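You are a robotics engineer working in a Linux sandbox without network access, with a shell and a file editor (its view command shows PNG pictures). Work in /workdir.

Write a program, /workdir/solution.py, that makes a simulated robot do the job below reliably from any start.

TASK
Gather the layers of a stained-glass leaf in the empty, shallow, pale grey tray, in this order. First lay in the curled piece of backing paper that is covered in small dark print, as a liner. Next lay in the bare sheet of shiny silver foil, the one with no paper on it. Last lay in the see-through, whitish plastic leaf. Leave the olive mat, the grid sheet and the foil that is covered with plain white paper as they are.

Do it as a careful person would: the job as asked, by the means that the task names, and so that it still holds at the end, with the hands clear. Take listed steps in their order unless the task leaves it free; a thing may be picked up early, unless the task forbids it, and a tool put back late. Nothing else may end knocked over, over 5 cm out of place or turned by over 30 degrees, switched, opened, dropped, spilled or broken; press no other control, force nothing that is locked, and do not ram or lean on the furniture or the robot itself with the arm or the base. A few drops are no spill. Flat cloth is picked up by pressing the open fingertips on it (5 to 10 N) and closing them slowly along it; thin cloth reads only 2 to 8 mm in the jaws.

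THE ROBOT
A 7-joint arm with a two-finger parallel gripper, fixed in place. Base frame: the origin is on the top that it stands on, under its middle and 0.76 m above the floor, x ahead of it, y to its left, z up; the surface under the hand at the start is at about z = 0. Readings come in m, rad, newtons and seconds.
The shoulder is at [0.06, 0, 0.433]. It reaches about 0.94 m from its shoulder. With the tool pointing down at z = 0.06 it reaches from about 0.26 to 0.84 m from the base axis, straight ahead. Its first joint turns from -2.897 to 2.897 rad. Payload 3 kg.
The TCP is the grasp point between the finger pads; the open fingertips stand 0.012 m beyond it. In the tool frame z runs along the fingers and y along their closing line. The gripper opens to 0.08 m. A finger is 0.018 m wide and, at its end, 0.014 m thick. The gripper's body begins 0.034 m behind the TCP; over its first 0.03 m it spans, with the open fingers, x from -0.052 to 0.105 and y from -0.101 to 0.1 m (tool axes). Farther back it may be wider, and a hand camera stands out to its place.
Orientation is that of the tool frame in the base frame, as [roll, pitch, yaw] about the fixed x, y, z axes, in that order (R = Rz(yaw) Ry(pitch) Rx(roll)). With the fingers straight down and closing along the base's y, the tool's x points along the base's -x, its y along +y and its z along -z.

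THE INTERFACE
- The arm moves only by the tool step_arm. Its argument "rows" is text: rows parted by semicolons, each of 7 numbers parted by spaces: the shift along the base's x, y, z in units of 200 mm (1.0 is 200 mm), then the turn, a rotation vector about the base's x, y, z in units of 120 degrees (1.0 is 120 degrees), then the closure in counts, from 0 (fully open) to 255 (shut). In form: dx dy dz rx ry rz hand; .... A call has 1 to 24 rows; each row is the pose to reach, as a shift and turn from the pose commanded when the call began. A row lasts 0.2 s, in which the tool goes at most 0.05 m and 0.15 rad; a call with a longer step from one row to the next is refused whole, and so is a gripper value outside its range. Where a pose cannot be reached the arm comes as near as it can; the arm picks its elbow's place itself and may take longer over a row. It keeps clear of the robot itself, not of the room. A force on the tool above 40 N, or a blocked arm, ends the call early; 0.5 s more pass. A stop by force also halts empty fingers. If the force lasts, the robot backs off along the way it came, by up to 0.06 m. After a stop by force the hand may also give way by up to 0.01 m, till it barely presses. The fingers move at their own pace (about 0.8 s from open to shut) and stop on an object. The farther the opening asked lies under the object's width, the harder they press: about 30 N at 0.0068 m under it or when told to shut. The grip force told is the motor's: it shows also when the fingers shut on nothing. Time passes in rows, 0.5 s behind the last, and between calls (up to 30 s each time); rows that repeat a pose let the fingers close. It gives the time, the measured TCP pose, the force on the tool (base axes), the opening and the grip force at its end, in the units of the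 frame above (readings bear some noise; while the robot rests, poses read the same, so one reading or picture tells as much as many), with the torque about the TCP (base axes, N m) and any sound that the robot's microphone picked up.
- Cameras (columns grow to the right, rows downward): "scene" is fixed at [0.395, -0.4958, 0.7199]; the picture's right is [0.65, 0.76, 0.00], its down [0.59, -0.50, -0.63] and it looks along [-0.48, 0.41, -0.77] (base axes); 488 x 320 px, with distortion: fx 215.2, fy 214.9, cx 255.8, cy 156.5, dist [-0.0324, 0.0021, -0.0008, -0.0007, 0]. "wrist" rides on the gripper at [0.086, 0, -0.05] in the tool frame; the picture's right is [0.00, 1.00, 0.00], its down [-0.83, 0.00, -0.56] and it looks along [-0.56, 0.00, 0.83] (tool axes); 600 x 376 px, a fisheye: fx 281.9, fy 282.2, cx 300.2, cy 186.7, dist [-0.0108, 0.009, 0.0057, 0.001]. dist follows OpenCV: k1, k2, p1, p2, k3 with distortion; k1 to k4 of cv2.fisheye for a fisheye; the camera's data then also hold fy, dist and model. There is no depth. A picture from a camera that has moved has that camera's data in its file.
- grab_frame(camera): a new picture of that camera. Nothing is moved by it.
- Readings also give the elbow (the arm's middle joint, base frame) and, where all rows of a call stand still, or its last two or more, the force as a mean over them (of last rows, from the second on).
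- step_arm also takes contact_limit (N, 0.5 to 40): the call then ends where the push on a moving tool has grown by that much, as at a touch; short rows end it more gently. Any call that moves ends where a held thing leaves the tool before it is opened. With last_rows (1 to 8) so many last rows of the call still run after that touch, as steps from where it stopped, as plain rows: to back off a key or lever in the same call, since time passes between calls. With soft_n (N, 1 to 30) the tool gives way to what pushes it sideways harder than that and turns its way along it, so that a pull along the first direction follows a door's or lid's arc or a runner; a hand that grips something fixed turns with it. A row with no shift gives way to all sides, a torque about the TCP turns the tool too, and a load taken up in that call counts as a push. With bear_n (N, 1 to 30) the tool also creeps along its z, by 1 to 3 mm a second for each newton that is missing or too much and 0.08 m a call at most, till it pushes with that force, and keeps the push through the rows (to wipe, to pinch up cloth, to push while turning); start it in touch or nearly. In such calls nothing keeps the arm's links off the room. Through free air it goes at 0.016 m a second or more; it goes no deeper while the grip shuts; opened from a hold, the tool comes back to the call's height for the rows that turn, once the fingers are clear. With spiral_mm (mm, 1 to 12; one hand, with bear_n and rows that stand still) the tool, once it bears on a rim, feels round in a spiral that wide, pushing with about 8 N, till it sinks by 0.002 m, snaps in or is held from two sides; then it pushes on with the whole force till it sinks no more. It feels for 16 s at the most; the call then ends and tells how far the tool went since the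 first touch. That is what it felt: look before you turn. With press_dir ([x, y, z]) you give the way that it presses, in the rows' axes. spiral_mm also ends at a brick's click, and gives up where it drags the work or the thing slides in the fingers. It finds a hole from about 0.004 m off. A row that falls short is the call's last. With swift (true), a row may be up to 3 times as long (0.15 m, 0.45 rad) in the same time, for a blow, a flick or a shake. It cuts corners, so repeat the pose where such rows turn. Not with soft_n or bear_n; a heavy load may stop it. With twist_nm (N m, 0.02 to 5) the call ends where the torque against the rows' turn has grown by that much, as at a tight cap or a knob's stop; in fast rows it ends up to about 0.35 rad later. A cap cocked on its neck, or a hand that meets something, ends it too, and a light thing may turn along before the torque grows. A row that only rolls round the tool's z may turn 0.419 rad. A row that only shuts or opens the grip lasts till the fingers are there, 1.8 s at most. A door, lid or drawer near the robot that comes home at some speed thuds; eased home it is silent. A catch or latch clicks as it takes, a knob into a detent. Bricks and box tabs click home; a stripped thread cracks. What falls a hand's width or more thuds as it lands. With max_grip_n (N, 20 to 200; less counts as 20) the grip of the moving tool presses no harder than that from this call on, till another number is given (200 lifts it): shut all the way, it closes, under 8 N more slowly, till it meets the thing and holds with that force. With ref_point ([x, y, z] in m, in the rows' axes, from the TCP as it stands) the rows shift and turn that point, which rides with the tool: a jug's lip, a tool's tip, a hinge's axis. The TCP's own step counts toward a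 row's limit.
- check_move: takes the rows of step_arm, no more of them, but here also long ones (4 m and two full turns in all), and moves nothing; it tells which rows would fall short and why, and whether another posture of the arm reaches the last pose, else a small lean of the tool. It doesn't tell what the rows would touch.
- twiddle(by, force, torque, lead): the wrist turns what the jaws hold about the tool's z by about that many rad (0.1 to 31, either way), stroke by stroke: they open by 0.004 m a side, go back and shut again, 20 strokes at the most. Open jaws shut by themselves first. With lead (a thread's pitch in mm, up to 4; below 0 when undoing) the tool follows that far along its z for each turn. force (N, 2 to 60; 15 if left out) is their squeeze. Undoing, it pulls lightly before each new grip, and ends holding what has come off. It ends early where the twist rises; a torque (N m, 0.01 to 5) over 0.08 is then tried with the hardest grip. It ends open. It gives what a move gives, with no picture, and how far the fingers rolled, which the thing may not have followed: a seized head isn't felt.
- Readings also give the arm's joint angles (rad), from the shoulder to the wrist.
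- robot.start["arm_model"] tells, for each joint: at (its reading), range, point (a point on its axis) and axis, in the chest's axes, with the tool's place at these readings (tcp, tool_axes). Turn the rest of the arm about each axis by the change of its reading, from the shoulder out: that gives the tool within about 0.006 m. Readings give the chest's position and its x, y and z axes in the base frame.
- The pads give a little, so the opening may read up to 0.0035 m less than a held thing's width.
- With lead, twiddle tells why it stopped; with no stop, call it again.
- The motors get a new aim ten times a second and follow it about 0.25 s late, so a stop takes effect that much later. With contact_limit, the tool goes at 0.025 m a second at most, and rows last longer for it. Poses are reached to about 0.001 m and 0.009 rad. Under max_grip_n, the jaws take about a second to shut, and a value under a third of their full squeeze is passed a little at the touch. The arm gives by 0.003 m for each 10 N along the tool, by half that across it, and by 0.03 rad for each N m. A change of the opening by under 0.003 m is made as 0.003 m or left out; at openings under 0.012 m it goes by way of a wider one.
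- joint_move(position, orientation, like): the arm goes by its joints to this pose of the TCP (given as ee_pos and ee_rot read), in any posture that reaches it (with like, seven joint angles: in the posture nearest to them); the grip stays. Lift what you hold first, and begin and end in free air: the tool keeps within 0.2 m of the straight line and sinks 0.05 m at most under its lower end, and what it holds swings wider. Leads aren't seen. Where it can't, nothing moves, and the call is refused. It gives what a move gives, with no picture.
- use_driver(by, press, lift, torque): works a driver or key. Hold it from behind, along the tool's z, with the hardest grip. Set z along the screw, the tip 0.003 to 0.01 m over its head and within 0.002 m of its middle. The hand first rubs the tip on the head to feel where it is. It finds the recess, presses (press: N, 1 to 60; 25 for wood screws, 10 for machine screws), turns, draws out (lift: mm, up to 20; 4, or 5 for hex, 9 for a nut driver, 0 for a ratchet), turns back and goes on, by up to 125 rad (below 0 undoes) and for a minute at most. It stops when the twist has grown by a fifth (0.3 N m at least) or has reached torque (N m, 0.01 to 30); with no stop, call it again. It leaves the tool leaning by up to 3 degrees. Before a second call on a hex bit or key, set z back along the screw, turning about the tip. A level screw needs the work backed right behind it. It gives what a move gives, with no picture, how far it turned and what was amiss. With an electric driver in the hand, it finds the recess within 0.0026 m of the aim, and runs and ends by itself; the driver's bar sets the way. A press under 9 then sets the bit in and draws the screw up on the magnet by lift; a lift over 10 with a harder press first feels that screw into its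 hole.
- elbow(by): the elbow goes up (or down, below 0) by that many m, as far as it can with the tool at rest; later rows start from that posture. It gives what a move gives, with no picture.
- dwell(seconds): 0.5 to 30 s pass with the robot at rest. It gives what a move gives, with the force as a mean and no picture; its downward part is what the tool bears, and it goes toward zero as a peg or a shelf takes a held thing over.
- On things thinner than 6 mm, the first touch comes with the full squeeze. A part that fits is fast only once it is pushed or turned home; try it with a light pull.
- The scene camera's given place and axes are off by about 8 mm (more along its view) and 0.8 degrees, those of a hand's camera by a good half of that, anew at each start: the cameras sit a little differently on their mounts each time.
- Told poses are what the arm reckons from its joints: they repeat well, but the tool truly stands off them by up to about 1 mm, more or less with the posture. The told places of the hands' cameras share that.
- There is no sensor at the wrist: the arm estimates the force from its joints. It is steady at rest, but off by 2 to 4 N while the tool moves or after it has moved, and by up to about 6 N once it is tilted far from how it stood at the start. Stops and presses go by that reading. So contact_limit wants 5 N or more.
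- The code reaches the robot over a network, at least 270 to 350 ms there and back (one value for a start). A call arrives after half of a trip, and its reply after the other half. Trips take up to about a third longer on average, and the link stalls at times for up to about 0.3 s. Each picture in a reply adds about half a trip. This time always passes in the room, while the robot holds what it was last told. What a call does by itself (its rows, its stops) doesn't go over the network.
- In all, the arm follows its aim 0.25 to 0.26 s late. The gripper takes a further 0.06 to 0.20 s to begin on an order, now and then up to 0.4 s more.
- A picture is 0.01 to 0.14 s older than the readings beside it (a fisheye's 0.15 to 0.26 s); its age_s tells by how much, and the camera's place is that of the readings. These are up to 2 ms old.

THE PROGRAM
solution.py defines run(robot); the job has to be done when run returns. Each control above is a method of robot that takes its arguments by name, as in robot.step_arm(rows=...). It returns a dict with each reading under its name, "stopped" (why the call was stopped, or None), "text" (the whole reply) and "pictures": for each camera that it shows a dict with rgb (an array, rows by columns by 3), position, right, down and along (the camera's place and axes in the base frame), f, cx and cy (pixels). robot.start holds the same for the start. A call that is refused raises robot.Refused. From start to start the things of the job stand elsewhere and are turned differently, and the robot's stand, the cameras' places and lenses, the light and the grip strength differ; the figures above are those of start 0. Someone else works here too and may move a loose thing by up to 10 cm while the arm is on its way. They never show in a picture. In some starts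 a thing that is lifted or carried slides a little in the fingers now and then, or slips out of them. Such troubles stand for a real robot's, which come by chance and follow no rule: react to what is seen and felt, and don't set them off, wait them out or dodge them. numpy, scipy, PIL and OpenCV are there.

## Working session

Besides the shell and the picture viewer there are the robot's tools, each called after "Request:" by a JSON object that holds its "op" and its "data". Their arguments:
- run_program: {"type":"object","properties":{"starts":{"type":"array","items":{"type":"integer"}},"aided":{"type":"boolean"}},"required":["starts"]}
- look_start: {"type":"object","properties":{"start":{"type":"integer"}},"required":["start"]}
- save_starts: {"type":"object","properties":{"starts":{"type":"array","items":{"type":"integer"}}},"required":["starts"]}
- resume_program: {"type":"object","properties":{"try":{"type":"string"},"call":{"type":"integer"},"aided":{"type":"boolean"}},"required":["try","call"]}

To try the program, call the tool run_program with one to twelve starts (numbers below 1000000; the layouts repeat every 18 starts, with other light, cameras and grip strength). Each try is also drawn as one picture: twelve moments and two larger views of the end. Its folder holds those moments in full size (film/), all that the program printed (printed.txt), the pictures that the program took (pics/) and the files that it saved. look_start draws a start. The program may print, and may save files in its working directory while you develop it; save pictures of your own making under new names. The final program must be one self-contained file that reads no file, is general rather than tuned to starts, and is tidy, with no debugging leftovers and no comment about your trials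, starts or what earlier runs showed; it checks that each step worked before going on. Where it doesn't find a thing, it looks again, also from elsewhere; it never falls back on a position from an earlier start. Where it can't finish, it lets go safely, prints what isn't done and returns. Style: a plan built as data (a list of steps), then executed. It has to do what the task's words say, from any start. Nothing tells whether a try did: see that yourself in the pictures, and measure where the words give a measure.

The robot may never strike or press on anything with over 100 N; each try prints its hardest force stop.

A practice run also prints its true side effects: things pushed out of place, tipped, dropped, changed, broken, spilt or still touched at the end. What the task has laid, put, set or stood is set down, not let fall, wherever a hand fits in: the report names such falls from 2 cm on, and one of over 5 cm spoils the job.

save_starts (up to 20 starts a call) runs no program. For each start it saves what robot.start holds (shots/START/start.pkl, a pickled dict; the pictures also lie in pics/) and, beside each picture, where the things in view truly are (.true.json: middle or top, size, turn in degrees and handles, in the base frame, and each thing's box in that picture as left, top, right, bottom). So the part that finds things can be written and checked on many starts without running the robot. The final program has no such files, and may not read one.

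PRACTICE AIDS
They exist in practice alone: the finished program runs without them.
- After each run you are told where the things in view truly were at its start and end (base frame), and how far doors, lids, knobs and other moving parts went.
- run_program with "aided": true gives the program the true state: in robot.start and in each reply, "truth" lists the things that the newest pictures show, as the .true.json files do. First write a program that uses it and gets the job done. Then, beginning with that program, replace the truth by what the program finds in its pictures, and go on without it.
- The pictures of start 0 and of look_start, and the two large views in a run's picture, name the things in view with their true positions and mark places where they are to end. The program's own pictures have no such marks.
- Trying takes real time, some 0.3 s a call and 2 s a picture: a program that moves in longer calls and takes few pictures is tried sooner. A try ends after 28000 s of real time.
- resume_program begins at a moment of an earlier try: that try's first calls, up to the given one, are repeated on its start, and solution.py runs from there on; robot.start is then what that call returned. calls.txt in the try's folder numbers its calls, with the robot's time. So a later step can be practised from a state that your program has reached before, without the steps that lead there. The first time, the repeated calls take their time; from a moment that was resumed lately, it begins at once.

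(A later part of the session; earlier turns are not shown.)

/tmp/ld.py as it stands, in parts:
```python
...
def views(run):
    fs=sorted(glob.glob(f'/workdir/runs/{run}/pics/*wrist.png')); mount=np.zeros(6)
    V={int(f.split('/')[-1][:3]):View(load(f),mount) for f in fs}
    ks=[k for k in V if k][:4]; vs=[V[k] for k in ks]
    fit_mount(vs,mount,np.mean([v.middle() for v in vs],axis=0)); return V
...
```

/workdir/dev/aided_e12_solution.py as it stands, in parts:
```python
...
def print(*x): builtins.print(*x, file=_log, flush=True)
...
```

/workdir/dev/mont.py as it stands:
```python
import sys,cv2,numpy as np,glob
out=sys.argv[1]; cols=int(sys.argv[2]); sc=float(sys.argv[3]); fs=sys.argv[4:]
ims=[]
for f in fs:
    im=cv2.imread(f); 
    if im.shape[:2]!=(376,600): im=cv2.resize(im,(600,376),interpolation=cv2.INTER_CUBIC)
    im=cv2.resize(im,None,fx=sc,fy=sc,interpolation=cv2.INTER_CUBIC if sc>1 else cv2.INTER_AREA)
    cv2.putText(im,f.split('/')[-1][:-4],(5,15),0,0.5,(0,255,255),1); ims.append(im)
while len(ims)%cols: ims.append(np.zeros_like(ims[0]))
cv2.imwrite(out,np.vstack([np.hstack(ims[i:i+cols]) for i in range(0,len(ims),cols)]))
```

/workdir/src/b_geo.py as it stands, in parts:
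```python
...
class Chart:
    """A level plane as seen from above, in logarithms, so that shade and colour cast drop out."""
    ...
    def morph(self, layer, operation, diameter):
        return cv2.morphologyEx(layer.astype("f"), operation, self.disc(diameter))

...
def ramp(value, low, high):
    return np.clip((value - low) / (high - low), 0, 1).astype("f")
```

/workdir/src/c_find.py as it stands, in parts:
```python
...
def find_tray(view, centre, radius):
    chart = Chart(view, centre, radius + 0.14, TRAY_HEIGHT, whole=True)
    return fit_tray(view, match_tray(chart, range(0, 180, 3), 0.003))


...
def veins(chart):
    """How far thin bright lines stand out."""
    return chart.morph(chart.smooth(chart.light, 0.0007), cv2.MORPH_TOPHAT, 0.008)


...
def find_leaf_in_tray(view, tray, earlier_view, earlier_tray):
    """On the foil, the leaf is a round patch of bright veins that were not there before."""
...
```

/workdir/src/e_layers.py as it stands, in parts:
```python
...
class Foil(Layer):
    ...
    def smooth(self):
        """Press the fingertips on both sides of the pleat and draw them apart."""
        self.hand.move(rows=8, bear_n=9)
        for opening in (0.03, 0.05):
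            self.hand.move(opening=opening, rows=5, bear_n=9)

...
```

View /workdir/runs/068_start326/film.png

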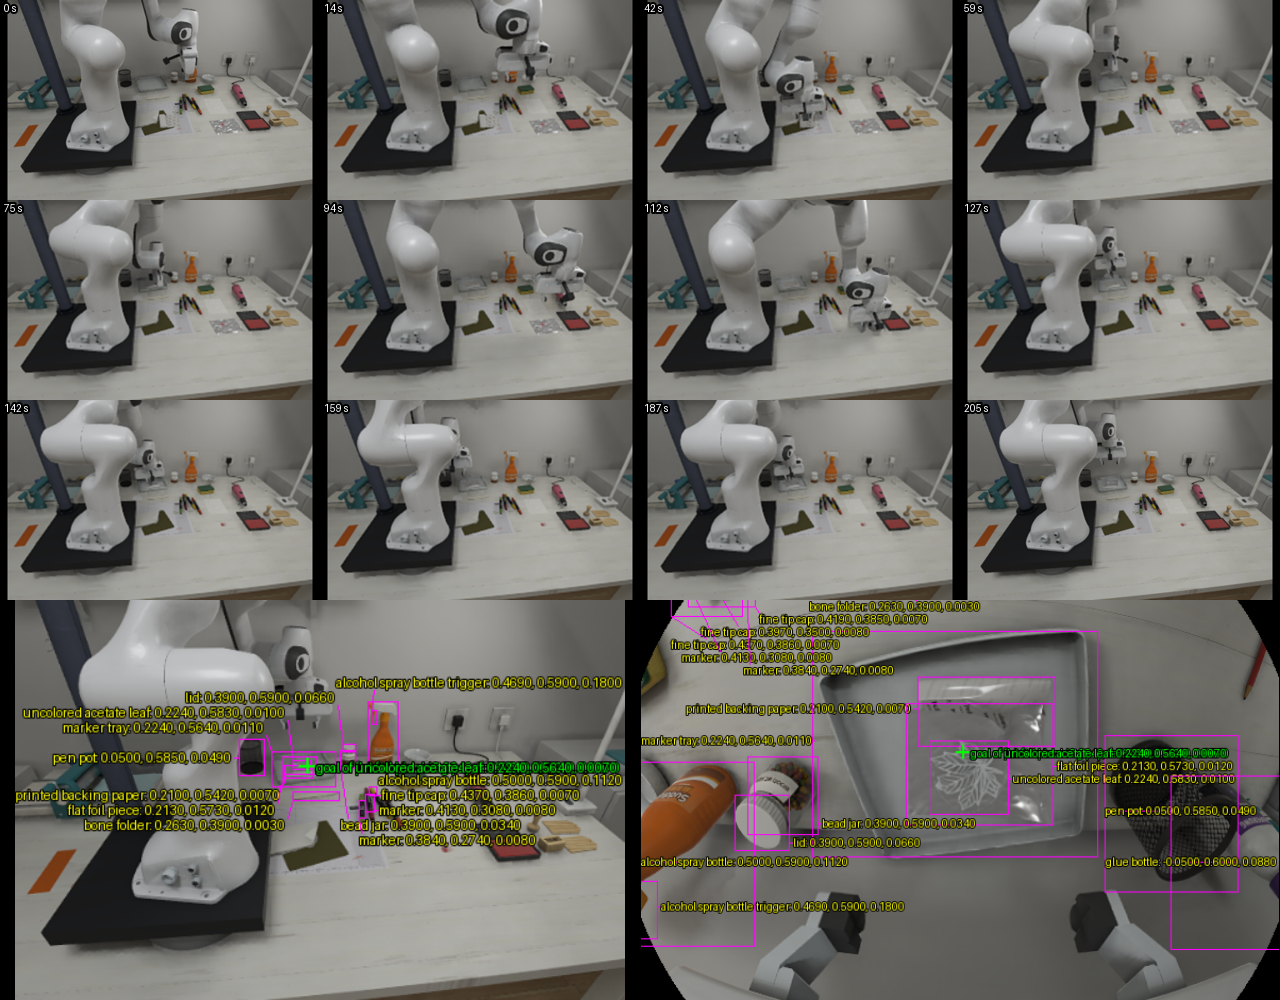

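Request:
{"op": "run_program", "data": {"starts": [327,328,329,330,331,332,333,334,335]}}

```text
start 327: the program ran to its end; ended at 244 s after 130 calls; force stops 0; side effects: none; picture: runs/069_start327/film.png
truly, at the start (base frame, m): printed backing paper middle [0.298, 0.165, 0.004], its own corners [[0.289, 0.118, 0.01], [0.357, 0.119, 0.001], [0.356, 0.213, 0.0], [0.287, 0.212, 0.01]], 77% lying open; marker tray middle [0.207, 0.527, 0.011], turned -175.0 degrees; flat foil piece middle [0.58, 0.1, 0.0], its own corners [[0.514, 0.045, 0.0], [0.653, 0.055, 0.0], [0.646, 0.155, 0.0], [0.507, 0.145, 0.0]], 100% lying open; uncolored acetate leaf middle [0.135, 0.402, 0.0], its own corners [[0.101, 0.393, 0.0], [0.145, 0.367, 0.0], [0.164, 0.41, 0.0], [0.127, 0.436, 0.0]], 100% lying open; glue bottle middle [-0.05, 0.6, 0.088], turned 0.0 degrees; pencil middle [-0.07, 0.4, 0.004], turned 80.0 degrees; glue stick middle [-0.12, 0.61, 0.049], turned 0.0 degrees; pen pot middle [0.05, 0.585, 0.049], turned 0.0 degrees; eraser middle [-0.12, 0.285, 0.006], turned 15.0 degrees; embossing folder cover middle [-0.3, 0.422, 0.049], turned to -0.0 degrees (shut 0.0, open 99.0); press bed middle [-0.3, 0.425, 0.04], slid to 0.0 (shut 0.0, open 0.23); tape dispenser middle [-0.27, 0.595, 0.036], turned 0.0 degrees; cream card middle [-0.105, 0.14, 0.0], its own corners [[-0.05, 0.068, 0.0], [-0.055, 0.216, 0.0], [-0.16, 0.212, 0.0], [-0.155, 0.064, 0.0]], 100% lying open; press crank middle [-0.415, 0.299, 0.103], turned to 0.0 degrees (shut 0.0, open 360.0); embossing press middle [-0.415, 0.425, 0.059], turned 0.0 degrees; bone folder middle [0.263, 0.39, 0.003], turned 8.0 degrees
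truly, at the end (base frame, m): printed backing paper middle [0.195, 0.51, 0.007], its own corners [[0.245, 0.487, 0.004], [0.236, 0.574, 0.004], [0.143, 0.566, 0.004], [0.153, 0.498, 0.004]], 78% lying open; marker tray middle [0.206, 0.528, 0.011], turned -176.0 degrees; flat foil piece middle [0.202, 0.549, 0.007], its own corners [[0.134, 0.497, 0.015], [0.272, 0.501, 0.008], [0.27, 0.601, 0.005], [0.132, 0.597, 0.014]], 100% lying open; uncolored acetate leaf middle [0.215, 0.55, 0.009], its own corners [[0.183, 0.536, 0.012], [0.229, 0.517, 0.012], [0.242, 0.561, 0.005], [0.202, 0.582, 0.008]], 100% lying open; bone folder middle [0.263, 0.39, 0.003], turned 8.0 degrees; pen pot middle [0.05, 0.585, 0.049], turned 0.0 degrees; lid middle [0.39, 0.59, 0.066], turned 0.0 degrees; bead jar middle [0.39, 0.59, 0.034], turned 0.0 degrees; alcohol spray bottle trigger middle [0.469, 0.59, 0.18], turned to -0.0 degrees (shut 0.0, open 20.0); glue bottle middle [-0.05, 0.6, 0.088], turned 0.0 degrees; fine tip cap middle [0.419, 0.385, 0.007], turned 176.0 degrees; fine tip cap middle [0.396, 0.35, 0.008], turned 87.0 degrees; fine tip cap middle [0.437, 0.386, 0.007], turned 9.0 degrees; alcohol spray bottle middle [0.5, 0.59, 0.112], turned 0.0 degrees; marker middle [0.413, 0.308, 0.008], turned 176.0 degrees; marker middle [0.384, 0.274, 0.008], turned 108.0 degrees
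truly, parts that move: embossing folder cover turns from 0 (shut) to 99 (open) degrees: -0 at the start, -0 to -0 on the way, -0 at the end; press bed slides from 0 (shut) to 230 (open) mm: 0 at the start, 0 to 0 on the way, 0 at the end; press crank turns from 0 (shut) to 360 (open) degrees: 0 at the start, 0 to 0 on the way, 0 at the end; alcohol spray bottle trigger turns from 0 (shut) to 20 (open) degrees: -0 at the start, -0 to -0 on the way, -0 at the end
The paper, the foil and the leaf lie in the tray.

start 328: the program ran to its end; ended at 249 s after 135 calls; force stops 0; side effects: none; picture: runs/069_start328/film.png
truly, at the start (base frame, m): printed backing paper middle [0.248, 0.165, 0.004], its own corners [[0.239, 0.118, 0.01], [0.307, 0.119, 0.001], [0.306, 0.213, 0.0], [0.237, 0.212, 0.01]], 77% lying open; marker tray middle [0.195, 0.565, 0.011], turned 175.0 degrees; flat foil piece middle [0.53, 0.1, 0.0], its own corners [[0.464, 0.045, 0.0], [0.603, 0.055, 0.0], [0.596, 0.155, 0.0], [0.457, 0.145, 0.0]], 100% lying open; uncolored acetate leaf middle [0.085, 0.402, 0.0], its own corners [[0.051, 0.393, 0.0], [0.095, 0.367, 0.0], [0.114, 0.41, 0.0], [0.077, 0.436, 0.0]], 100% lying open; marker middle [0.363, 0.308, 0.008], turned 176.0 degrees; marker middle [0.399, 0.31, 0.007], turned 9.0 degrees; marker middle [0.334, 0.274, 0.008], turned 5.0 degrees; brush tip cap middle [0.36, 0.263, 0.008], turned 176.0 degrees; brush tip cap middle [0.407, 0.265, 0.007], turned 9.0 degrees; fine tip cap middle [0.42, 0.338, 0.007], turned -176.0 degrees; fine tip cap middle [0.347, 0.35, 0.008], turned 28.0 degrees; marker middle [0.425, 0.261, 0.007], turned -176.0 degrees; fine tip cap middle [0.369, 0.385, 0.007], turned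 176.0 degrees; fine tip cap middle [0.387, 0.386, 0.007], turned 9.0 degrees; brush tip cap middle [0.327, 0.229, 0.008], turned -23.0 degrees; brush tip cap middle [0.428, 0.216, 0.007], turned -176.0 degrees
truly, at the end (base frame, m): printed backing paper middle [0.195, 0.547, 0.006], its own corners [[0.241, 0.516, 0.005], [0.247, 0.603, 0.004], [0.153, 0.611, 0.004], [0.151, 0.542, 0.004]], 78% lying open; marker tray middle [0.195, 0.565, 0.011], turned 175.0 degrees; flat foil piece middle [0.194, 0.586, 0.006], its own corners [[0.118, 0.549, 0.006], [0.253, 0.525, 0.006], [0.271, 0.623, 0.005], [0.136, 0.648, 0.006]], 100% lying open; uncolored acetate leaf middle [0.191, 0.584, 0.014], its own corners [[0.161, 0.574, 0.006], [0.201, 0.552, 0.02], [0.212, 0.593, 0.008], [0.183, 0.617, 0.013]], 97% lying open; lid middle [0.34, 0.59, 0.066], turned 0.0 degrees; bead jar middle [0.34, 0.59, 0.034], turned 0.0 degrees; alcohol spray bottle trigger middle [0.419, 0.59, 0.18], turned to -0.0 degrees (shut 0.0, open 20.0); bone folder middle [0.213, 0.39, 0.003], turned 8.0 degrees; pen pot middle [0.0, 0.585, 0.049], turned 0.0 degrees; alcohol spray bottle middle [0.45, 0.59, 0.112], turned 0.0 degrees; fine tip cap middle [0.369, 0.385, 0.007], turned 176.0 degrees; fine tip cap middle [0.347, 0.35, 0.008], turned 98.0 degrees; fine tip cap middle [0.387, 0.386, 0.007], turned 9.0 degrees; glue bottle middle [-0.1, 0.6, 0.088], turned 0.0 degrees; marker middle [0.363, 0.308, 0.008], turned 176.0 degrees; marker middle [0.333, 0.275, 0.008], turned 136.0 degrees
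truly, parts that move: alcohol spray bottle trigger turns from 0 (shut) to 20 (open) degrees: -0 at the start, -0 to -0 on the way, -0 at the end
The paper, the foil and the leaf lie in the tray.

start 329: the program ran to its end; ended at 207 s after 116 calls; force stops 0; side effects: none; picture: runs/069_start329/film.png
truly, at the start (base frame, m): printed backing paper middle [0.298, 0.165, 0.004], its own corners [[0.289, 0.118, 0.01], [0.357, 0.119, 0.001], [0.356, 0.213, 0.0], [0.287, 0.212, 0.01]], 77% lying open; marker tray middle [0.219, 0.528, 0.011], turned 170.0 degrees; flat foil piece middle [0.58, 0.1, 0.0], its own corners [[0.514, 0.045, 0.0], [0.653, 0.055, 0.0], [0.646, 0.155, 0.0], [0.507, 0.145, 0.0]], 100% lying open; uncolored acetate leaf middle [0.135, 0.402, 0.0], its own corners [[0.101, 0.393, 0.0], [0.145, 0.367, 0.0], [0.164, 0.41, 0.0], [0.127, 0.436, 0.0]], 100% lying open; glue bottle middle [-0.05, 0.6, 0.088], turned 0.0 degrees; pen pot middle [0.05, 0.585, 0.049], turned 0.0 degrees; pencil middle [-0.07, 0.4, 0.004], turned 80.0 degrees; glue stick middle [-0.12, 0.61, 0.049], turned 0.0 degrees; eraser middle [-0.12, 0.285, 0.006], turned 15.0 degrees; bone folder middle [0.263, 0.39, 0.003], turned 8.0 degrees; embossing folder cover middle [-0.3, 0.422, 0.049], turned to -0.0 degrees (shut 0.0, open 99.0); tape dispenser middle [-0.27, 0.595, 0.036], turned 0.0 degrees; white backing paper middle [0.191, 0.195, 0.003], its own corners [[0.13, 0.134, 0.001], [0.221, 0.18, 0.018], [0.257, 0.255, 0.007], [0.11, 0.222, 0.001]], 95% lying open; grid paper sheet middle [0.198, 0.2, 0.0], its own corners [[-0.018, 0.06, 0.0], [0.414, 0.06, 0.0], [0.414, 0.34, 0.0], [-0.018, 0.34, 0.0]], 100% lying open; crinkled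 foil piece middle [0.186, 0.184, 0.002], its own corners [[0.131, 0.123, 0.0], [0.243, 0.15, 0.004], [0.239, 0.244, 0.004], [0.115, 0.216, 0.001]], 100% lying open; lid middle [0.39, 0.59, 0.066], turned 0.0 degrees
truly, at the end (base frame, m): printed backing paper middle [0.215, 0.518, 0.007], its own corners [[0.259, 0.484, 0.005], [0.266, 0.574, 0.004], [0.173, 0.581, 0.004], [0.171, 0.512, 0.004]], 77% lying open; marker tray middle [0.219, 0.528, 0.011], turned 170.0 degrees; flat foil piece middle [0.222, 0.555, 0.01], its own corners [[0.151, 0.52, 0.031], [0.282, 0.495, 0.017], [0.297, 0.594, 0.01], [0.162, 0.614, 0.015]], 100% lying open; uncolored acetate leaf middle [0.223, 0.555, 0.009], its own corners [[0.19, 0.549, 0.007], [0.229, 0.52, 0.013], [0.251, 0.56, 0.006], [0.219, 0.589, 0.009]], 100% lying open; lid middle [0.39, 0.59, 0.066], turned 0.0 degrees; bone folder middle [0.263, 0.39, 0.003], turned 8.0 degrees; pen pot middle [0.05, 0.585, 0.049], turned 0.0 degrees; bead jar middle [0.39, 0.59, 0.034], turned 0.0 degrees; alcohol spray bottle trigger middle [0.469, 0.59, 0.18], turned to -0.0 degrees (shut 0.0, open 20.0); fine tip cap middle [0.419, 0.385, 0.007], turned 176.0 degrees; fine tip cap middle [0.397, 0.35, 0.008], turned 170.0 degrees; fine tip cap middle [0.437, 0.386, 0.007], turned 9.0 degrees; glue bottle middle [-0.05, 0.6, 0.088], turned 0.0 degrees; alcohol spray bottle middle [0.5, 0.59, 0.112], turned 0.0 degrees; marker middle [0.413, 0.308, 0.008], turned 176.0 degrees; marker middle [0.384, 0.274, 0.008], turned -153.0 degrees
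truly, parts that move: embossing folder cover turns from 0 (shut) to 99 (open) degrees: -0 at the start, -0 to -0 on the way, -0 at the end; alcohol spray bottle trigger turns from 0 (shut) to 20 (open) degrees: -0 at the start, -0 to -0 on the way, -0 at the end
The paper, the foil and the leaf lie in the tray.

start 330: the program ran to its end; ended at 246 s after 135 calls; force stops 0; side effects: none; picture: runs/069_start330/film.png
truly, at the start (base frame, m): printed backing paper middle [0.298, 0.165, 0.004], its own corners [[0.289, 0.118, 0.01], [0.357, 0.119, 0.001], [0.356, 0.213, 0.0], [0.287, 0.212, 0.01]], 77% lying open; marker tray middle [0.232, 0.519, 0.011], turned 9.0 degrees; flat foil piece middle [0.58, 0.1, 0.0], its own corners [[0.514, 0.045, 0.0], [0.653, 0.055, 0.0], [0.646, 0.155, 0.0], [0.507, 0.145, 0.0]], 100% lying open; uncolored acetate leaf middle [0.135, 0.402, 0.0], its own corners [[0.101, 0.393, 0.0], [0.145, 0.367, 0.0], [0.164, 0.41, 0.0], [0.127, 0.436, 0.0]], 100% lying open; eraser middle [-0.12, 0.285, 0.006], turned 15.0 degrees; pencil middle [-0.07, 0.4, 0.004], turned 80.0 degrees; embossing folder cover middle [-0.3, 0.422, 0.049], turned to -0.0 degrees (shut 0.0, open 99.0); cream card middle [-0.105, 0.14, 0.0], its own corners [[-0.05, 0.068, 0.0], [-0.055, 0.216, 0.0], [-0.16, 0.212, 0.0], [-0.155, 0.064, 0.0]], 100% lying open; press bed middle [-0.3, 0.425, 0.04], slid to 0.0 (shut 0.0, open 0.23); glue bottle middle [-0.05, 0.6, 0.088], turned 0.0 degrees; brown kraft card middle [-0.235, 0.135, 0.0], its own corners [[-0.186, 0.058, 0.0], [-0.179, 0.206, 0.0], [-0.284, 0.212, 0.0], [-0.291, 0.064, 0.0]], 100% lying open; glue stick middle [-0.12, 0.61, 0.049], turned 0.0 degrees; press crank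 middle [-0.415, 0.299, 0.103], turned to 0.0 degrees (shut 0.0, open 360.0); pen pot middle [0.05, 0.585, 0.049], turned 0.0 degrees; press roller middle [-0.415, 0.425, 0.071], turned to 0.0 degrees (shut 0.0, open 360.0); crinkled foil piece middle [0.186, 0.184, 0.002], its own corners [[0.131, 0.123, 0.0], [0.243, 0.15, 0.004], [0.239, 0.244, 0.004], [0.115, 0.216, 0.001]], 100% lying open
truly, at the end (base frame, m): printed backing paper middle [0.243, 0.509, 0.007], its own corners [[0.293, 0.485, 0.005], [0.282, 0.574, 0.004], [0.189, 0.562, 0.004], [0.202, 0.494, 0.004]], 78% lying open; marker tray middle [0.236, 0.522, 0.011], turned 10.0 degrees; flat foil piece middle [0.24, 0.546, 0.01], its own corners [[0.173, 0.493, 0.013], [0.31, 0.499, 0.018], [0.306, 0.599, 0.017], [0.169, 0.593, 0.017]], 100% lying open; uncolored acetate leaf middle [0.237, 0.542, 0.015], its own corners [[0.21, 0.526, 0.007], [0.253, 0.512, 0.017], [0.252, 0.553, 0.007], [0.225, 0.573, 0.016]], 97% lying open; lid middle [0.39, 0.59, 0.066], turned 0.0 degrees; bone folder middle [0.263, 0.39, 0.003], turned 8.0 degrees; bead jar middle [0.39, 0.59, 0.034], turned 0.0 degrees; pen pot middle [0.05, 0.585, 0.049], turned 0.0 degrees; alcohol spray bottle trigger middle [0.469, 0.59, 0.18], turned to -0.0 degrees (shut 0.0, open 20.0); fine tip cap middle [0.419, 0.385, 0.007], turned 176.0 degrees; fine tip cap middle [0.397, 0.35, 0.008], turned -164.0 degrees; fine tip cap middle [0.437, 0.386, 0.007], turned 9.0 degrees; alcohol spray bottle middle [0.5, 0.59, 0.112], turned 0.0 degrees; marker middle [0.413, 0.308, 0.008], turned 176.0 degrees; marker middle [0.384, 0.274, 0.008], turned -131.0 degrees; glue bottle middle [-0.05, 0.6, 0.088], turned 0.0 degrees
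truly, parts that move: embossing folder cover turns from 0 (shut) to 99 (open) degrees: -0 at the start, -0 to -0 on the way, -0 at the end; press bed slides from 0 (shut) to 230 (open) mm: 0 at the start, 0 to 0 on the way, 0 at the end; press crank turns from 0 (shut) to 360 (open) degrees: 0 at the start, 0 to 0 on the way, 0 at the end; press roller turns from 0 (shut) to 360 (open) degrees: 0 at the start, 0 to 0 on the way, 0 at the end; punch lever turns from -9 (shut) to 2 (open) degrees: -9 at the start, -9 to -9 on the way, -9 at the end; punch plunger slides from 0 (shut) to 16 (open) mm: -0 at the start, -0 to -0 on the way, -0 at the end; alcohol spray bottle trigger turns from 0 (shut) to 20 (open) degrees: -0 at the start, -0 to -0 on the way, -0 at the end
The paper, the foil and the leaf lie in the tray.

start 331: the program ran to its end; ended at 215 s after 113 calls; force stops 0; side effects: none; picture: runs/069_start331/film.png
truly, at the start (base frame, m): printed backing paper middle [0.298, 0.165, 0.004], its own corners [[0.289, 0.118, 0.01], [0.357, 0.119, 0.001], [0.356, 0.213, 0.0], [0.287, 0.212, 0.01]], 77% lying open; marker tray middle [0.205, 0.537, 0.011], turned 1.0 degrees; flat foil piece middle [0.58, 0.1, 0.0], its own corners [[0.514, 0.045, 0.0], [0.653, 0.055, 0.0], [0.646, 0.155, 0.0], [0.507, 0.145, 0.0]], 100% lying open; uncolored acetate leaf middle [0.135, 0.402, 0.0], its own corners [[0.101, 0.393, 0.0], [0.145, 0.367, 0.0], [0.164, 0.41, 0.0], [0.127, 0.436, 0.0]], 100% lying open; bone folder middle [0.263, 0.39, 0.003], turned 8.0 degrees; fine tip cap middle [0.397, 0.35, 0.008], turned 28.0 degrees; marker middle [0.384, 0.274, 0.008], turned 5.0 degrees; fine tip cap middle [0.419, 0.385, 0.007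], turned 176.0 degrees; grid paper sheet middle [0.198, 0.2, 0.0], its own corners [[-0.018, 0.06, 0.0], [0.414, 0.06, 0.0], [0.414, 0.34, 0.0], [-0.018, 0.34, 0.0]], 100% lying open; white backing paper middle [0.191, 0.195, 0.003], its own corners [[0.13, 0.134, 0.001], [0.221, 0.18, 0.018], [0.257, 0.255, 0.007], [0.11, 0.222, 0.001]], 95% lying open; marker middle [0.413, 0.308, 0.008], turned 176.0 degrees; lid middle [0.39, 0.59, 0.066], turned 0.0 degrees; crinkled foil piece middle [0.186, 0.184, 0.002], its own corners [[0.131, 0.123, 0.0], [0.243, 0.15, 0.004], [0.239, 0.244, 0.004], [0.115, 0.216, 0.001]], 100% lying open; fine tip cap middle [0.437, 0.386, 0.007], turned 9.0 degrees; brush tip cap middle [0.377, 0.229, 0.008], turned -23.0 degrees; brush tip cap middle [0.41, 0.263, 0.008], turned 176.0 degrees
truly, at the end (base frame, m): printed backing paper middle [0.21, 0.523, 0.007], its own corners [[0.258, 0.496, 0.005], [0.254, 0.585, 0.004], [0.16, 0.581, 0.004], [0.167, 0.512, 0.004]], 77% lying open; marker tray middle [0.205, 0.537, 0.011], turned 1.0 degrees; flat foil piece middle [0.213, 0.561, 0.008], its own corners [[0.143, 0.513, 0.013], [0.28, 0.509, 0.009], [0.283, 0.609, 0.006], [0.145, 0.612, 0.015]], 100% lying open; uncolored acetate leaf middle [0.216, 0.558, 0.01], its own corners [[0.184, 0.546, 0.01], [0.228, 0.524, 0.012], [0.243, 0.567, 0.005], [0.206, 0.591, 0.011]], 100% lying open; pen pot middle [0.05, 0.585, 0.049], turned 0.0 degrees; lid middle [0.39, 0.59, 0.066], turned 0.0 degrees; bone folder middle [0.263, 0.39, 0.003], turned 8.0 degrees; bead jar middle [0.39, 0.59, 0.034], turned 0.0 degrees; alcohol spray bottle trigger middle [0.469, 0.59, 0.18], turned to -0.0 degrees (shut 0.0, open 20.0); glue bottle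 middle [-0.05, 0.6, 0.088], turned 0.0 degrees; fine tip cap middle [0.419, 0.385, 0.007], turned 176.0 degrees; fine tip cap middle [0.397, 0.35, 0.008], turned 174.0 degrees; fine tip cap middle [0.437, 0.386, 0.007], turned 9.0 degrees; alcohol spray bottle middle [0.5, 0.59, 0.112], turned 0.0 degrees; marker middle [0.413, 0.308, 0.008], turned 176.0 degrees; marker middle [0.384, 0.274, 0.008], turned -154.0 degrees
truly, parts that move: alcohol spray bottle trigger turns from 0 (shut) to 20 (open) degrees: -0 at the start, -0 to -0 on the way, -0 at the end
The paper, the foil and the leaf lie in the tray.

start 332: the program ran to its end; ended at 301 s after 167 calls; force stops 3, the hardest at 40 N; side effects: none; picture: runs/069_start332/film.png
truly, at the start (base frame, m): printed backing paper middle [0.298, 0.165, 0.004], its own corners [[0.289, 0.118, 0.01], [0.357, 0.119, 0.001], [0.356, 0.213, 0.0], [0.287, 0.212, 0.01]], 77% lying open; marker tray middle [0.204, 0.536, 0.011], turned 96.0 degrees; flat foil piece middle [0.58, 0.1, 0.0], its own corners [[0.514, 0.045, 0.0], [0.653, 0.055, 0.0], [0.646, 0.155, 0.0], [0.507, 0.145, 0.0]], 100% lying open; uncolored acetate leaf middle [0.135, 0.402, 0.0], its own corners [[0.101, 0.393, 0.0], [0.145, 0.367, 0.0], [0.164, 0.41, 0.0], [0.127, 0.436, 0.0]], 100% lying open; alcohol spray bottle trigger middle [0.469, 0.59, 0.18], turned to -0.0 degrees (shut 0.0, open 20.0); lid middle [0.39, 0.59, 0.066], turned 0.0 degrees; fine tip cap middle [0.419, 0.385, 0.007], turned 176.0 degrees; fine tip cap middle [0.397, 0.35, 0.008], turned 28.0 degrees; fine tip cap middle [0.437, 0.386, 0.007], turned 9.0 degrees; bone folder middle [0.263, 0.39, 0.003], turned 8.0 degrees; marker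 middle [0.413, 0.308, 0.008], turned 176.0 degrees; alcohol spray bottle middle [0.5, 0.59, 0.112], turned 0.0 degrees; bead jar middle [0.39, 0.59, 0.034], turned 0.0 degrees; marker middle [0.449, 0.31, 0.007], turned 9.0 degrees; marker middle [0.384, 0.274, 0.008], turned 5.0 degrees; fine tip cap middle [0.47, 0.338, 0.007], turned -176.0 degrees
truly, at the end (base frame, m): printed backing paper middle [0.202, 0.518, 0.007], its own corners [[0.255, 0.5, 0.005], [0.233, 0.587, 0.004], [0.142, 0.564, 0.004], [0.163, 0.498, 0.004]], 77% lying open; marker tray middle [0.207, 0.534, 0.011], turned 98.0 degrees; flat foil piece middle [0.207, 0.556, 0.009], its own corners [[0.149, 0.496, 0.018], [0.283, 0.518, 0.012], [0.263, 0.614, 0.021], [0.131, 0.593, 0.013]], 100% lying open; uncolored acetate leaf middle [0.216, 0.564, 0.01], its own corners [[0.183, 0.574, 0.007], [0.208, 0.53, 0.01], [0.243, 0.557, 0.005], [0.225, 0.598, 0.01]], 100% lying open; pen pot middle [0.05, 0.585, 0.049], turned 0.0 degrees; lid middle [0.39, 0.59, 0.066], turned 0.0 degrees; bone folder middle [0.269, 0.39, 0.003], turned 8.0 degrees; bead jar middle [0.39, 0.59, 0.034], turned 0.0 degrees; alcohol spray bottle trigger middle [0.469, 0.59, 0.18], turned to -0.0 degrees (shut 0.0, open 20.0); glue bottle middle [-0.05, 0.6, 0.088], turned 0.0 degrees; fine tip cap middle [0.419, 0.385, 0.007], turned 176.0 degrees; fine tip cap middle [0.397, 0.35, 0.008], turned 159.0 degrees; fine tip cap middle [0.437, 0.386, 0.007], turned 9.0 degrees; alcohol spray bottle middle [0.5, 0.59, 0.112], turned 0.0 degrees; marker middle [0.413, 0.308, 0.008], turned 176.0 degrees; marker middle [0.384, 0.274, 0.008], turned -124.0 degrees
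truly, parts that move: alcohol spray bottle trigger turns from 0 (shut) to 20 (open) degrees: -0 at the start, -0 to -0 on the way, -0 at the end
Could not pick up the leaf: it did not come along
The paper, the foil and the leaf lie in the tray.

start 333: the program ran to its end; ended at 204 s after 112 calls; force stops 0; side effects: none; picture: runs/069_start333/film.png
truly, at the start (base frame, m): printed backing paper middle [0.298, 0.165, 0.004], its own corners [[0.289, 0.118, 0.01], [0.357, 0.119, 0.001], [0.356, 0.213, 0.0], [0.287, 0.212, 0.01]], 77% lying open; marker tray middle [0.237, 0.525, 0.011], turned 166.0 degrees; flat foil piece middle [0.58, 0.1, 0.0], its own corners [[0.514, 0.045, 0.0], [0.653, 0.055, 0.0], [0.646, 0.155, 0.0], [0.507, 0.145, 0.0]], 100% lying open; uncolored acetate leaf middle [0.135, 0.402, 0.0], its own corners [[0.101, 0.393, 0.0], [0.145, 0.367, 0.0], [0.164, 0.41, 0.0], [0.127, 0.436, 0.0]], 100% lying open; bone folder middle [0.263, 0.39, 0.003], turned 8.0 degrees; fine tip cap middle [0.397, 0.35, 0.008], turned 28.0 degrees; fine tip cap middle [0.419, 0.385, 0.007], turned 176.0 degrees; marker middle [0.384, 0.274, 0.008], turned 5.0 degrees; marker middle [0.413, 0.308, 0.008], turned 176.0 degrees; fine tip cap middle [0.437, 0.386, 0.007], turned 9.0 degrees; lid middle [0.39, 0.59, 0.066], turned 0.0 degrees; marker middle [0.449, 0.31, 0.007], turned 9.0 degrees; brush tip cap middle [0.41, 0.263, 0.008], turned 176.0 degrees; brush tip cap middle [0.377, 0.229, 0.008], turned -23.0 degrees; fine tip cap middle [0.47, 0.338, 0.007], turned -176.0 degrees; bead jar middle [0.39, 0.59, 0.034], turned 0.0 degrees
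truly, at the end (base frame, m): printed backing paper middle [0.232, 0.514, 0.007], its own corners [[0.274, 0.478, 0.005], [0.286, 0.567, 0.004], [0.192, 0.579, 0.004], [0.187, 0.51, 0.004]], 77% lying open; marker tray middle [0.237, 0.525, 0.011], turned 166.0 degrees; flat foil piece middle [0.238, 0.55, 0.009], its own corners [[0.161, 0.515, 0.011], [0.296, 0.488, 0.009], [0.314, 0.585, 0.02], [0.18, 0.612, 0.015]], 100% lying open; uncolored acetate leaf middle [0.24, 0.55, 0.012], its own corners [[0.207, 0.545, 0.006], [0.245, 0.515, 0.016], [0.264, 0.554, 0.006], [0.237, 0.584, 0.011]], 100% lying open; lid middle [0.39, 0.59, 0.066], turned 0.0 degrees; bone folder middle [0.263, 0.39, 0.003], turned 8.0 degrees; bead jar middle [0.39, 0.59, 0.034], turned 0.0 degrees; pen pot middle [0.05, 0.585, 0.049], turned 0.0 degrees; alcohol spray bottle trigger middle [0.469, 0.59, 0.18], turned to -0.0 degrees (shut 0.0, open 20.0); fine tip cap middle [0.419, 0.385, 0.007], turned 176.0 degrees; fine tip cap middle [0.397, 0.35, 0.008], turned 61.0 degrees; fine tip cap middle [0.437, 0.386, 0.007], turned 9.0 degrees; alcohol spray bottle middle [0.5, 0.59, 0.112], turned 0.0 degrees; marker middle [0.413, 0.308, 0.008], turned 176.0 degrees; marker middle [0.384, 0.274, 0.008], turned 36.0 degrees; glue bottle middle [-0.05, 0.6, 0.088], turned 0.0 degrees
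truly, parts that move: alcohol spray bottle trigger turns from 0 (shut) to 20 (open) degrees: -0 at the start, -0 to -0 on the way, -0 at the end
The paper, the foil and the leaf lie in the tray.

start 334: the program ran to its end; ended at 628 s after 395 calls; force stops 0; side effects: none; picture: runs/069_start334/film.png
truly, at the start (base frame, m): printed backing paper middle [0.298, 0.165, 0.004], its own corners [[0.289, 0.118, 0.01], [0.357, 0.119, 0.001], [0.356, 0.213, 0.0], [0.287, 0.212, 0.01]], 77% lying open; marker tray middle [0.243, 0.528, 0.011], turned -88.0 degrees; flat foil piece middle [0.58, 0.1, 0.0], its own corners [[0.514, 0.045, 0.0], [0.653, 0.055, 0.0], [0.646, 0.155, 0.0], [0.507, 0.145, 0.0]], 100% lying open; uncolored acetate leaf middle [0.135, 0.402, 0.0], its own corners [[0.101, 0.393, 0.0], [0.145, 0.367, 0.0], [0.164, 0.41, 0.0], [0.127, 0.436, 0.0]], 100% lying open; bone folder middle [0.263, 0.39, 0.003], turned 8.0 degrees; pen pot middle [0.05, 0.585, 0.049], turned 0.0 degrees; grid paper sheet middle [0.198, 0.2, 0.0], its own corners [[-0.018, 0.06, 0.0], [0.414, 0.06, 0.0], [0.414, 0.34, 0.0], [-0.018, 0.34, 0.0]], 100% lying open; white backing paper middle [0.191, 0.195, 0.003], its own corners [[0.13, 0.134, 0.001], [0.221, 0.18, 0.018], [0.257, 0.255, 0.007], [0.11, 0.222, 0.001]], 95% lying open; crinkled foil piece middle [0.186, 0.184, 0.002], its own corners [[0.131, 0.123, 0.0], [0.243, 0.15, 0.004], [0.239, 0.244, 0.004], [0.115, 0.216, 0.001]], 100% lying open; fine tip cap middle [0.397, 0.35, 0.008], turned 28.0 degrees; pencil middle [-0.07, 0.4, 0.004], turned 80.0 degrees; silicone mat middle [0.233, 0.167, 0.001], its own corners [[0.184, 0.074, 0.001], [0.326, 0.118, 0.001], [0.283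, 0.26, 0.001], [0.14, 0.216, 0.001]], 100% lying open; marker middle [0.384, 0.274, 0.008], turned 5.0 degrees; fine tip cap middle [0.419, 0.385, 0.007], turned 176.0 degrees; glue bottle middle [-0.05, 0.6, 0.088], turned 0.0 degrees; lid middle [0.39, 0.59, 0.066], turned 0.0 degrees
truly, at the end (base frame, m): printed backing paper middle [0.228, 0.509, 0.007], its own corners [[0.278, 0.487, 0.004], [0.268, 0.573, 0.004], [0.175, 0.563, 0.004], [0.186, 0.495, 0.004]], 78% lying open; marker tray middle [0.243, 0.528, 0.011], turned -88.0 degrees; flat foil piece middle [0.239, 0.545, 0.011], its own corners [[0.204, 0.488, 0.013], [0.288, 0.499, 0.023], [0.297, 0.594, 0.014], [0.175, 0.578, 0.016]], 85% lying open; uncolored acetate leaf middle [0.238, 0.561, 0.015], its own corners [[0.212, 0.547, 0.005], [0.247, 0.53, 0.019], [0.253, 0.572, 0.007], [0.229, 0.592, 0.016]], 87% lying open; pencil middle [-0.07, 0.4, 0.004], turned 80.0 degrees; pen pot middle [0.05, 0.585, 0.049], turned 0.0 degrees; eraser middle [-0.12, 0.285, 0.006], turned 15.0 degrees; glue bottle middle [-0.05, 0.6, 0.088], turned 0.0 degrees; bone folder middle [0.263, 0.39, 0.003], turned 8.0 degrees; white backing paper middle [0.191, 0.195, 0.003], its own corners [[0.13, 0.134, 0.001], [0.221, 0.18, 0.018], [0.257, 0.255, 0.007], [0.11, 0.222, 0.001]], 95% lying open; grid paper sheet middle [0.198, 0.2, 0.0], its own corners [[-0.018, 0.06, 0.0], [0.414, 0.06, 0.0], [0.414, 0.34, 0.0], [-0.018, 0.34, 0.0]], 100% lying open; crinkled foil piece middle [0.186, 0.184, 0.002], its own corners [[0.131, 0.123, 0.0], [0.243, 0.15, 0.004], [0.239, 0.244, 0.004], [0.115, 0.216, 0.001]], 100% lying open; glue stick middle [-0.12, 0.61, 0.049], turned 0.0 degrees; silicone mat middle [0.233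, 0.167, 0.001], its own corners [[0.184, 0.074, 0.001], [0.326, 0.118, 0.001], [0.283, 0.26, 0.001], [0.14, 0.216, 0.001]], 100% lying open; cream card middle [-0.105, 0.14, 0.0], its own corners [[-0.05, 0.068, 0.0], [-0.055, 0.216, 0.0], [-0.16, 0.212, 0.0], [-0.155, 0.064, 0.0]], 100% lying open; embossing folder cover middle [-0.3, 0.422, 0.049], turned to -0.0 degrees (shut 0.0, open 99.0)
truly, parts that move: alcohol spray bottle trigger turns from 0 (shut) to 20 (open) degrees: -0 at the start, -0 to -0 on the way, -0 at the end; embossing folder cover turns from 0 (shut) to 99 (open) degrees: -0 at the start, -0 to -0 on the way, -0 at the end; press bed slides from 0 (shut) to 230 (open) mm: 0 at the start, 0 to 0 on the way, 0 at the end
Could not see the leaf lie in the tray: it does not show there
Could not find the plastic leaf: it is nowhere to be seen
Could not find the plastic leaf: it is nowhere to be seen
Could not find the plastic leaf: it is nowhere to be seen
Could not find the plastic leaf: it is nowhere to be seen
Could not find the plastic leaf: it is nowhere to be seen
Could not find the plastic leaf: it is nowhere to be seen
Could not find the plastic leaf: it is nowhere to be seen
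Not done: find the plastic leaf; draw the leaf onto bare table; pick up the leaf; carry the leaf to the tray; lay the leaf in; see the leaf lie in the tray

start 335: the program ran to its end; ended at 232 s after 131 calls; force stops 0; side effects: none; picture: runs/069_start335/film.png
truly, at the start (base frame, m): printed backing paper middle [0.298, 0.165, 0.004], its own corners [[0.289, 0.118, 0.01], [0.357, 0.119, 0.001], [0.356, 0.213, 0.0], [0.287, 0.212, 0.01]], 77% lying open; marker tray middle [0.225, 0.525, 0.011], turned 102.0 degrees; flat foil piece middle [0.58, 0.1, 0.0], its own corners [[0.514, 0.045, 0.0], [0.653, 0.055, 0.0], [0.646, 0.155, 0.0], [0.507, 0.145, 0.0]], 100% lying open; uncolored acetate leaf middle [0.135, 0.402, 0.0], its own corners [[0.101, 0.393, 0.0], [0.145, 0.367, 0.0], [0.164, 0.41, 0.0], [0.127, 0.436, 0.0]], 100% lying open; embossing folder cover middle [-0.3, 0.422, 0.049], turned to -0.0 degrees (shut 0.0, open 99.0); press bed middle [-0.3, 0.425, 0.04], slid to 0.0 (shut 0.0, open 0.23); glue stick middle [-0.12, 0.61, 0.049], turned 0.0 degrees; glue bottle middle [-0.05, 0.6, 0.088], turned 0.0 degrees; tape dispenser middle [-0.27, 0.595, 0.036], turned 0.0 degrees; press roller middle [-0.415, 0.425, 0.071], turned to 0.0 degrees (shut 0.0, open 360.0); pencil middle [-0.07, 0.4, 0.004], turned 80.0 degrees; press crank middle [-0.415, 0.299, 0.103], turned to 0.0 degrees (shut 0.0, open 360.0); embossing press middle [-0.415, 0.425, 0.059], turned 0.0 degrees; eraser middle [-0.12, 0.285, 0.006], turned 15.0 degrees; pen pot middle [0.05, 0.585, 0.049], turned 0.0 degrees; stapler arm middle [-0.479, 0.6, 0.041], turned to -0.0 degrees (shut 0.0, open 9.0)
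truly, at the end (base frame, m): printed backing paper middle [0.208, 0.508, 0.006], its own corners [[0.261, 0.492, 0.005], [0.24, 0.577, 0.004], [0.148, 0.556, 0.004], [0.168, 0.49, 0.004]], 77% lying open; marker tray middle [0.224, 0.527, 0.011], turned 102.0 degrees; flat foil piece middle [0.213, 0.549, 0.007], its own corners [[0.155, 0.486, 0.011], [0.29, 0.513, 0.007], [0.271, 0.611, 0.008], [0.135, 0.584, 0.011]], 100% lying open; uncolored acetate leaf middle [0.216, 0.545, 0.011], its own corners [[0.189, 0.525, 0.009], [0.236, 0.517, 0.016], [0.238, 0.562, 0.006], [0.196, 0.574, 0.009]], 100% lying open; lid middle [0.39, 0.59, 0.066], turned 0.0 degrees; bone folder middle [0.263, 0.39, 0.003], turned 8.0 degrees; pen pot middle [0.05, 0.585, 0.049], turned 0.0 degrees; bead jar middle [0.39, 0.59, 0.034], turned 0.0 degrees; alcohol spray bottle trigger middle [0.469, 0.59, 0.18], turned to -0.0 degrees (shut 0.0, open 20.0); fine tip cap middle [0.419, 0.385, 0.007], turned 176.0 degrees; fine tip cap middle [0.397, 0.35, 0.008], turned 165.0 degrees; fine tip cap middle [0.437, 0.386, 0.007], turned 9.0 degrees; alcohol spray bottle middle [0.5, 0.59, 0.112], turned 0.0 degrees; glue bottle middle [-0.05, 0.6, 0.088], turned 0.0 degrees; marker middle [0.413, 0.308, 0.008], turned 176.0 degrees; marker middle [0.384, 0.274, 0.008], turned -107.0 degrees
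truly, parts that move: embossing folder cover turns from 0 (shut) to 99 (open) degrees: -0 at the start, -0 to -0 on the way, -0 at the end; press bed slides from 0 (shut) to 230 (open) mm: 0 at the start, 0 to 0 on the way, 0 at the end; press roller turns from 0 (shut) to 360 (open) degrees: 0 at the start, 0 to 0 on the way, 0 at the end; press crank turns from 0 (shut) to 360 (open) degrees: 0 at the start, 0 to 0 on the way, 0 at the end; stapler arm turns from 0 (shut) to 9 (open) degrees: -0 at the start, -0 to -0 on the way, -0 at the end; alcohol spray bottle trigger turns from 0 (shut) to 20 (open) degrees: -0 at the start, -0 to -0 on the way, -0 at the end
The paper, the foil and the leaf lie in the tray.
```

```bash
cd /workdir; ls runs/069_start334/pics | grep png | head -32 | tr '\n' ' '; cat /tmp/ld.py; grep -n "grab" runs/069_start334/calls.txt | head -30
```

```text
000_scene.png 000_wrist.png 005_wrist.png 008_wrist.png 012_wrist.png 016_wrist.png 020_wrist.png 023_wrist.png 032_wrist.png 036_wrist.png 041_wrist.png 053_wrist.png 057_wrist.png 060_wrist.png 075_wrist.png 079_wrist.png 084_wrist.png 099_wrist.png 103_wrist.png 106_wrist.png 120_wrist.png 123_wrist.png 135_wrist.png 138_wrist.png 143_wrist.png 154_wrist.png 157_wrist.png 164_wrist.png 168_wrist.png 173_wrist.png 176_wrist.png 179_wrist.png import sys,glob,json,pickle
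sys.path.insert(0,'/workdir')
from solution import *
def load(png):
    d=json.load(open(png[:-4]+'.json')); d={k:(np.array(v) if isinstance(v,list) else v) for k,v in d.items()}
    d['rgb']=np.ascontiguousarray(cv2.imread(png)[...,::-1]); return d
def views(run):
    fs=sorted(glob.glob(f'/workdir/runs/{run}/pics/*wrist.png')); mount=np.zeros(6)
    V={int(f.split('/')[-1][:3]):View(load(f),mount) for f in fs}
    ks=[k for k in V if k][:4]; vs=[V[k] for k in ks]
    fit_mount(vs,mount,np.mean([v.middle() for v in vs],axis=0)); return V
def parts(view,centre,radius):
    p=find_paper(view,centre,radius)
    chart=Chart(view,centre,radius+0.07,0.001)
    rough=chart.best_pose([ink(chart)],range(0,180,6),lambda m,s:filled(m,s,PRINT_SIZE),0.003)
    low=Chart(view,rough.centre,0.11,0.001)
    return p,rough.rating/0.12,ground(low)[p.covers(low.places(),(0.05,0.06))].std(),view.shows(p,PRINT_SIZE)
4:4 5.9 s grab_frame
7:7 10.4 s grab_frame
10:10 14.9 s grab_frame
13:13 19.6 s grab_frame
16:16 37.7 s grab_frame
19:19 41.1 s grab_frame
26:26 60.5 s grab_frame
29:29 66.4 s grab_frame
33:33 74.7 s grab_frame
42:42 91.2 s grab_frame
45:45 101.6 s grab_frame
48:48 104.9 s grab_frame
59:59 128.0 s grab_frame
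62:62 134.0 s grab_frame
66:66 141.0 s grab_frame
79:79 162.5 s grab_frame
82:82 168.0 s grab_frame
85:85 170.8 s grab_frame
97:97 191.1 s grab_frame
100:100 193.9 s grab_frame
110:110 210.5 s grab_frame
113:113 213.8 s grab_frame
117:117 221.1 s grab_frame
127:127 237.1 s grab_frame
130:130 240.6 s grab_frame
136:136 248.3 s grab_frame
140:140 254.2 s grab_frame
144:144 259.1 s grab_frame
147:147 264.0 s grab_frame
150:150 268.8 s grab_frame
```

```bash
cd /workdir/runs/069_start334/pics; python3 /workdir/dev/mont.py /tmp/m.png 2 1.2 099_wrist.png 135_wrist.png 154_wrist.png 157_wrist.png
```

```text
(no output)
```

View /tmp/m.png

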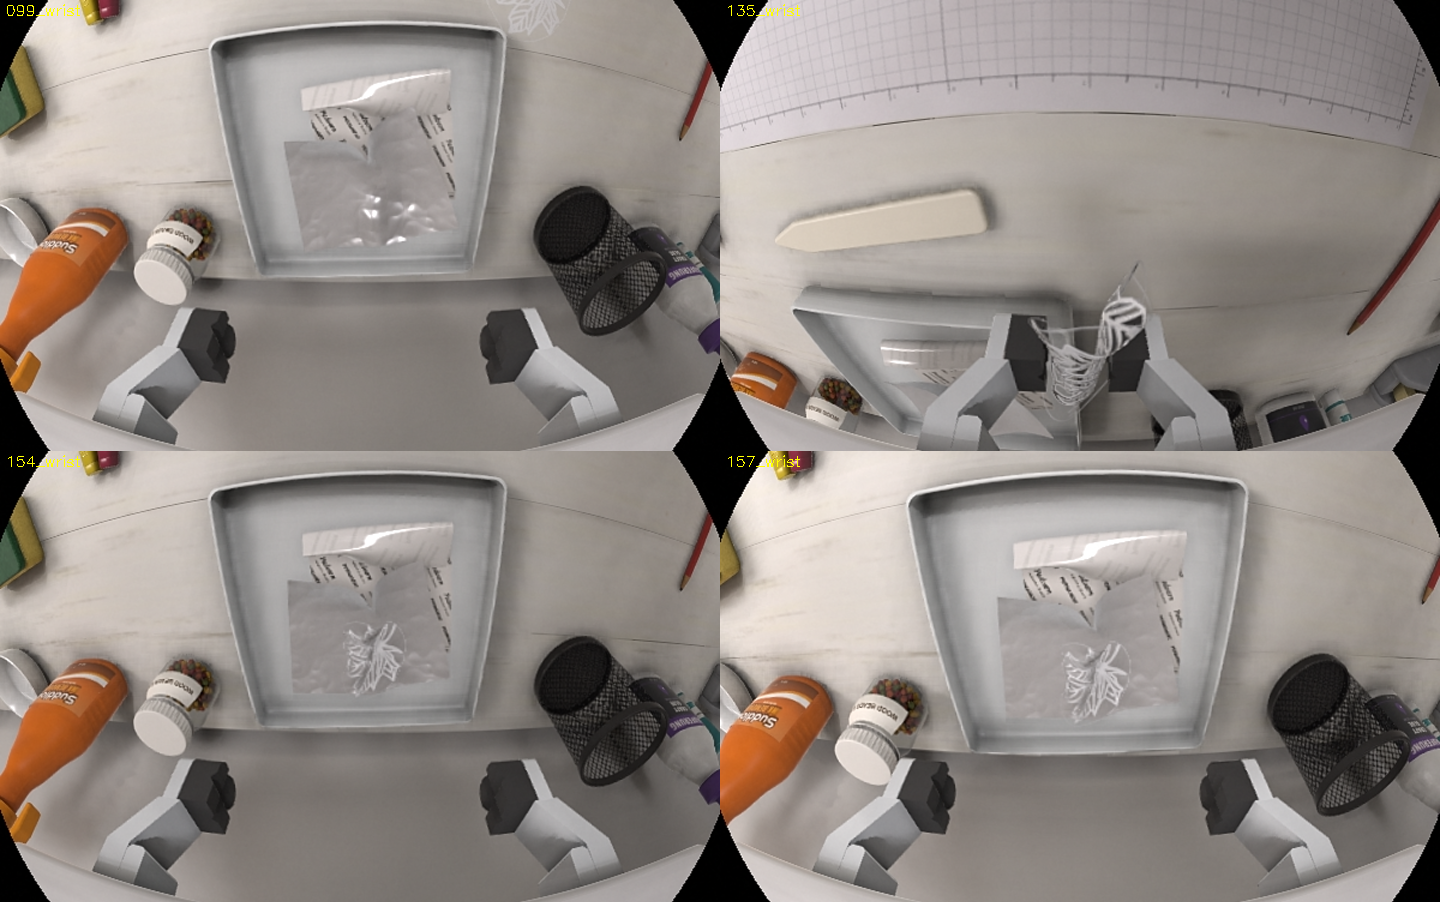

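```bash
cd /workdir; ls dev; ls runs | sed 's/_start.*//' | uniq -c | tr '\n' ' '; cat > /tmp/t1.py <<'E'
import sys; sys.path.insert(0,'/tmp')
from ld import *
V=views('069_start334')
e=V[99]; te=find_tray(e,np.array([.24,.53]),0.12)
ims=[]
for k in (154,157):
    v=V[k]; t=find_tray(v,np.array([.24,.53]),0.12)
    print(k,find_leaf_in_tray(v,t,e,te))
    chart, earlier = Chart(v, t.centre, 0.13, 0.008), Chart(e, te.centre, 0.13, 0.008)
    known = chart.morph(chart.smooth(ramp(veins(earlier), 0.03, 0.1), 0.002) > 0.3, cv2.MORPH_DILATE, 0.016)
    ims.append(np.hstack([ramp(veins(earlier),0.03,0.1),known,ramp(veins(chart),0.03,0.1)]))
cv2.imwrite('/tmp/m.png',cv2.resize(np.vstack(ims)*255,None,fx=1.6,fy=1.6))
E
python3 /tmp/t1.py
```

```text
aided_e12_solution.py
b.sh
chain.py
common.py
e1.py
e10.py
e11.py
e12.py
e2.py
e3.py
e4.py
e5.py
e6.py
e7.py
e8.py
e9.py
fk.py
geo.py
lib.py
mk.sh
mont.py
probe1.py
probe2.py
probe3.py
probe4.py
probe5.py
spy.py
tw1.py
tw2.py
tw3.py
tw4.py
tw5.py
tw6.py
x_foil.py
x_foil2.py
x_leaf.py
x_leaf2.py
x_leaf3.py
x_smooth.py
x_touch.py
xsum.py
xv1.py
xv2.py
xv3.py
xv4.py
xv5.py
      1 002       1 003       1 004       6 005       6 006       6 007      12 008       6 009       8 010       1 011       1 012       2 013       3 014       6 015       8 016       9 017       7 018       9 019       1 020       1 021       8 022       1 023       6 024       1 025       6 028       1 029       1 030       3 031       1 032       6 033       1 034       1 035       1 036       1 037       1 038       4 044       4 045       8 046       1 047       6 048       5 049       5 050       1 051       4 052       4 053       9 054       1 055       3 056       2 057       3 058       3 059       3 060       3 061       3 062       5 063       1 064       9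 065       4 066       4 067       9 068       9 069 154 Pose(centre=array([0.2433099 , 0.54616523]), angle=0.0, rating=0.9862594803174337)
157 Pose(centre=array([0.2413448 , 0.54716584]), angle=0.0, rating=0.7233785589536031)[ WARN:0@4.181] global loadsave.cpp:1063 imwrite_ Unsupported depth image for selected encoder is fallbacked to CV_8U.
```

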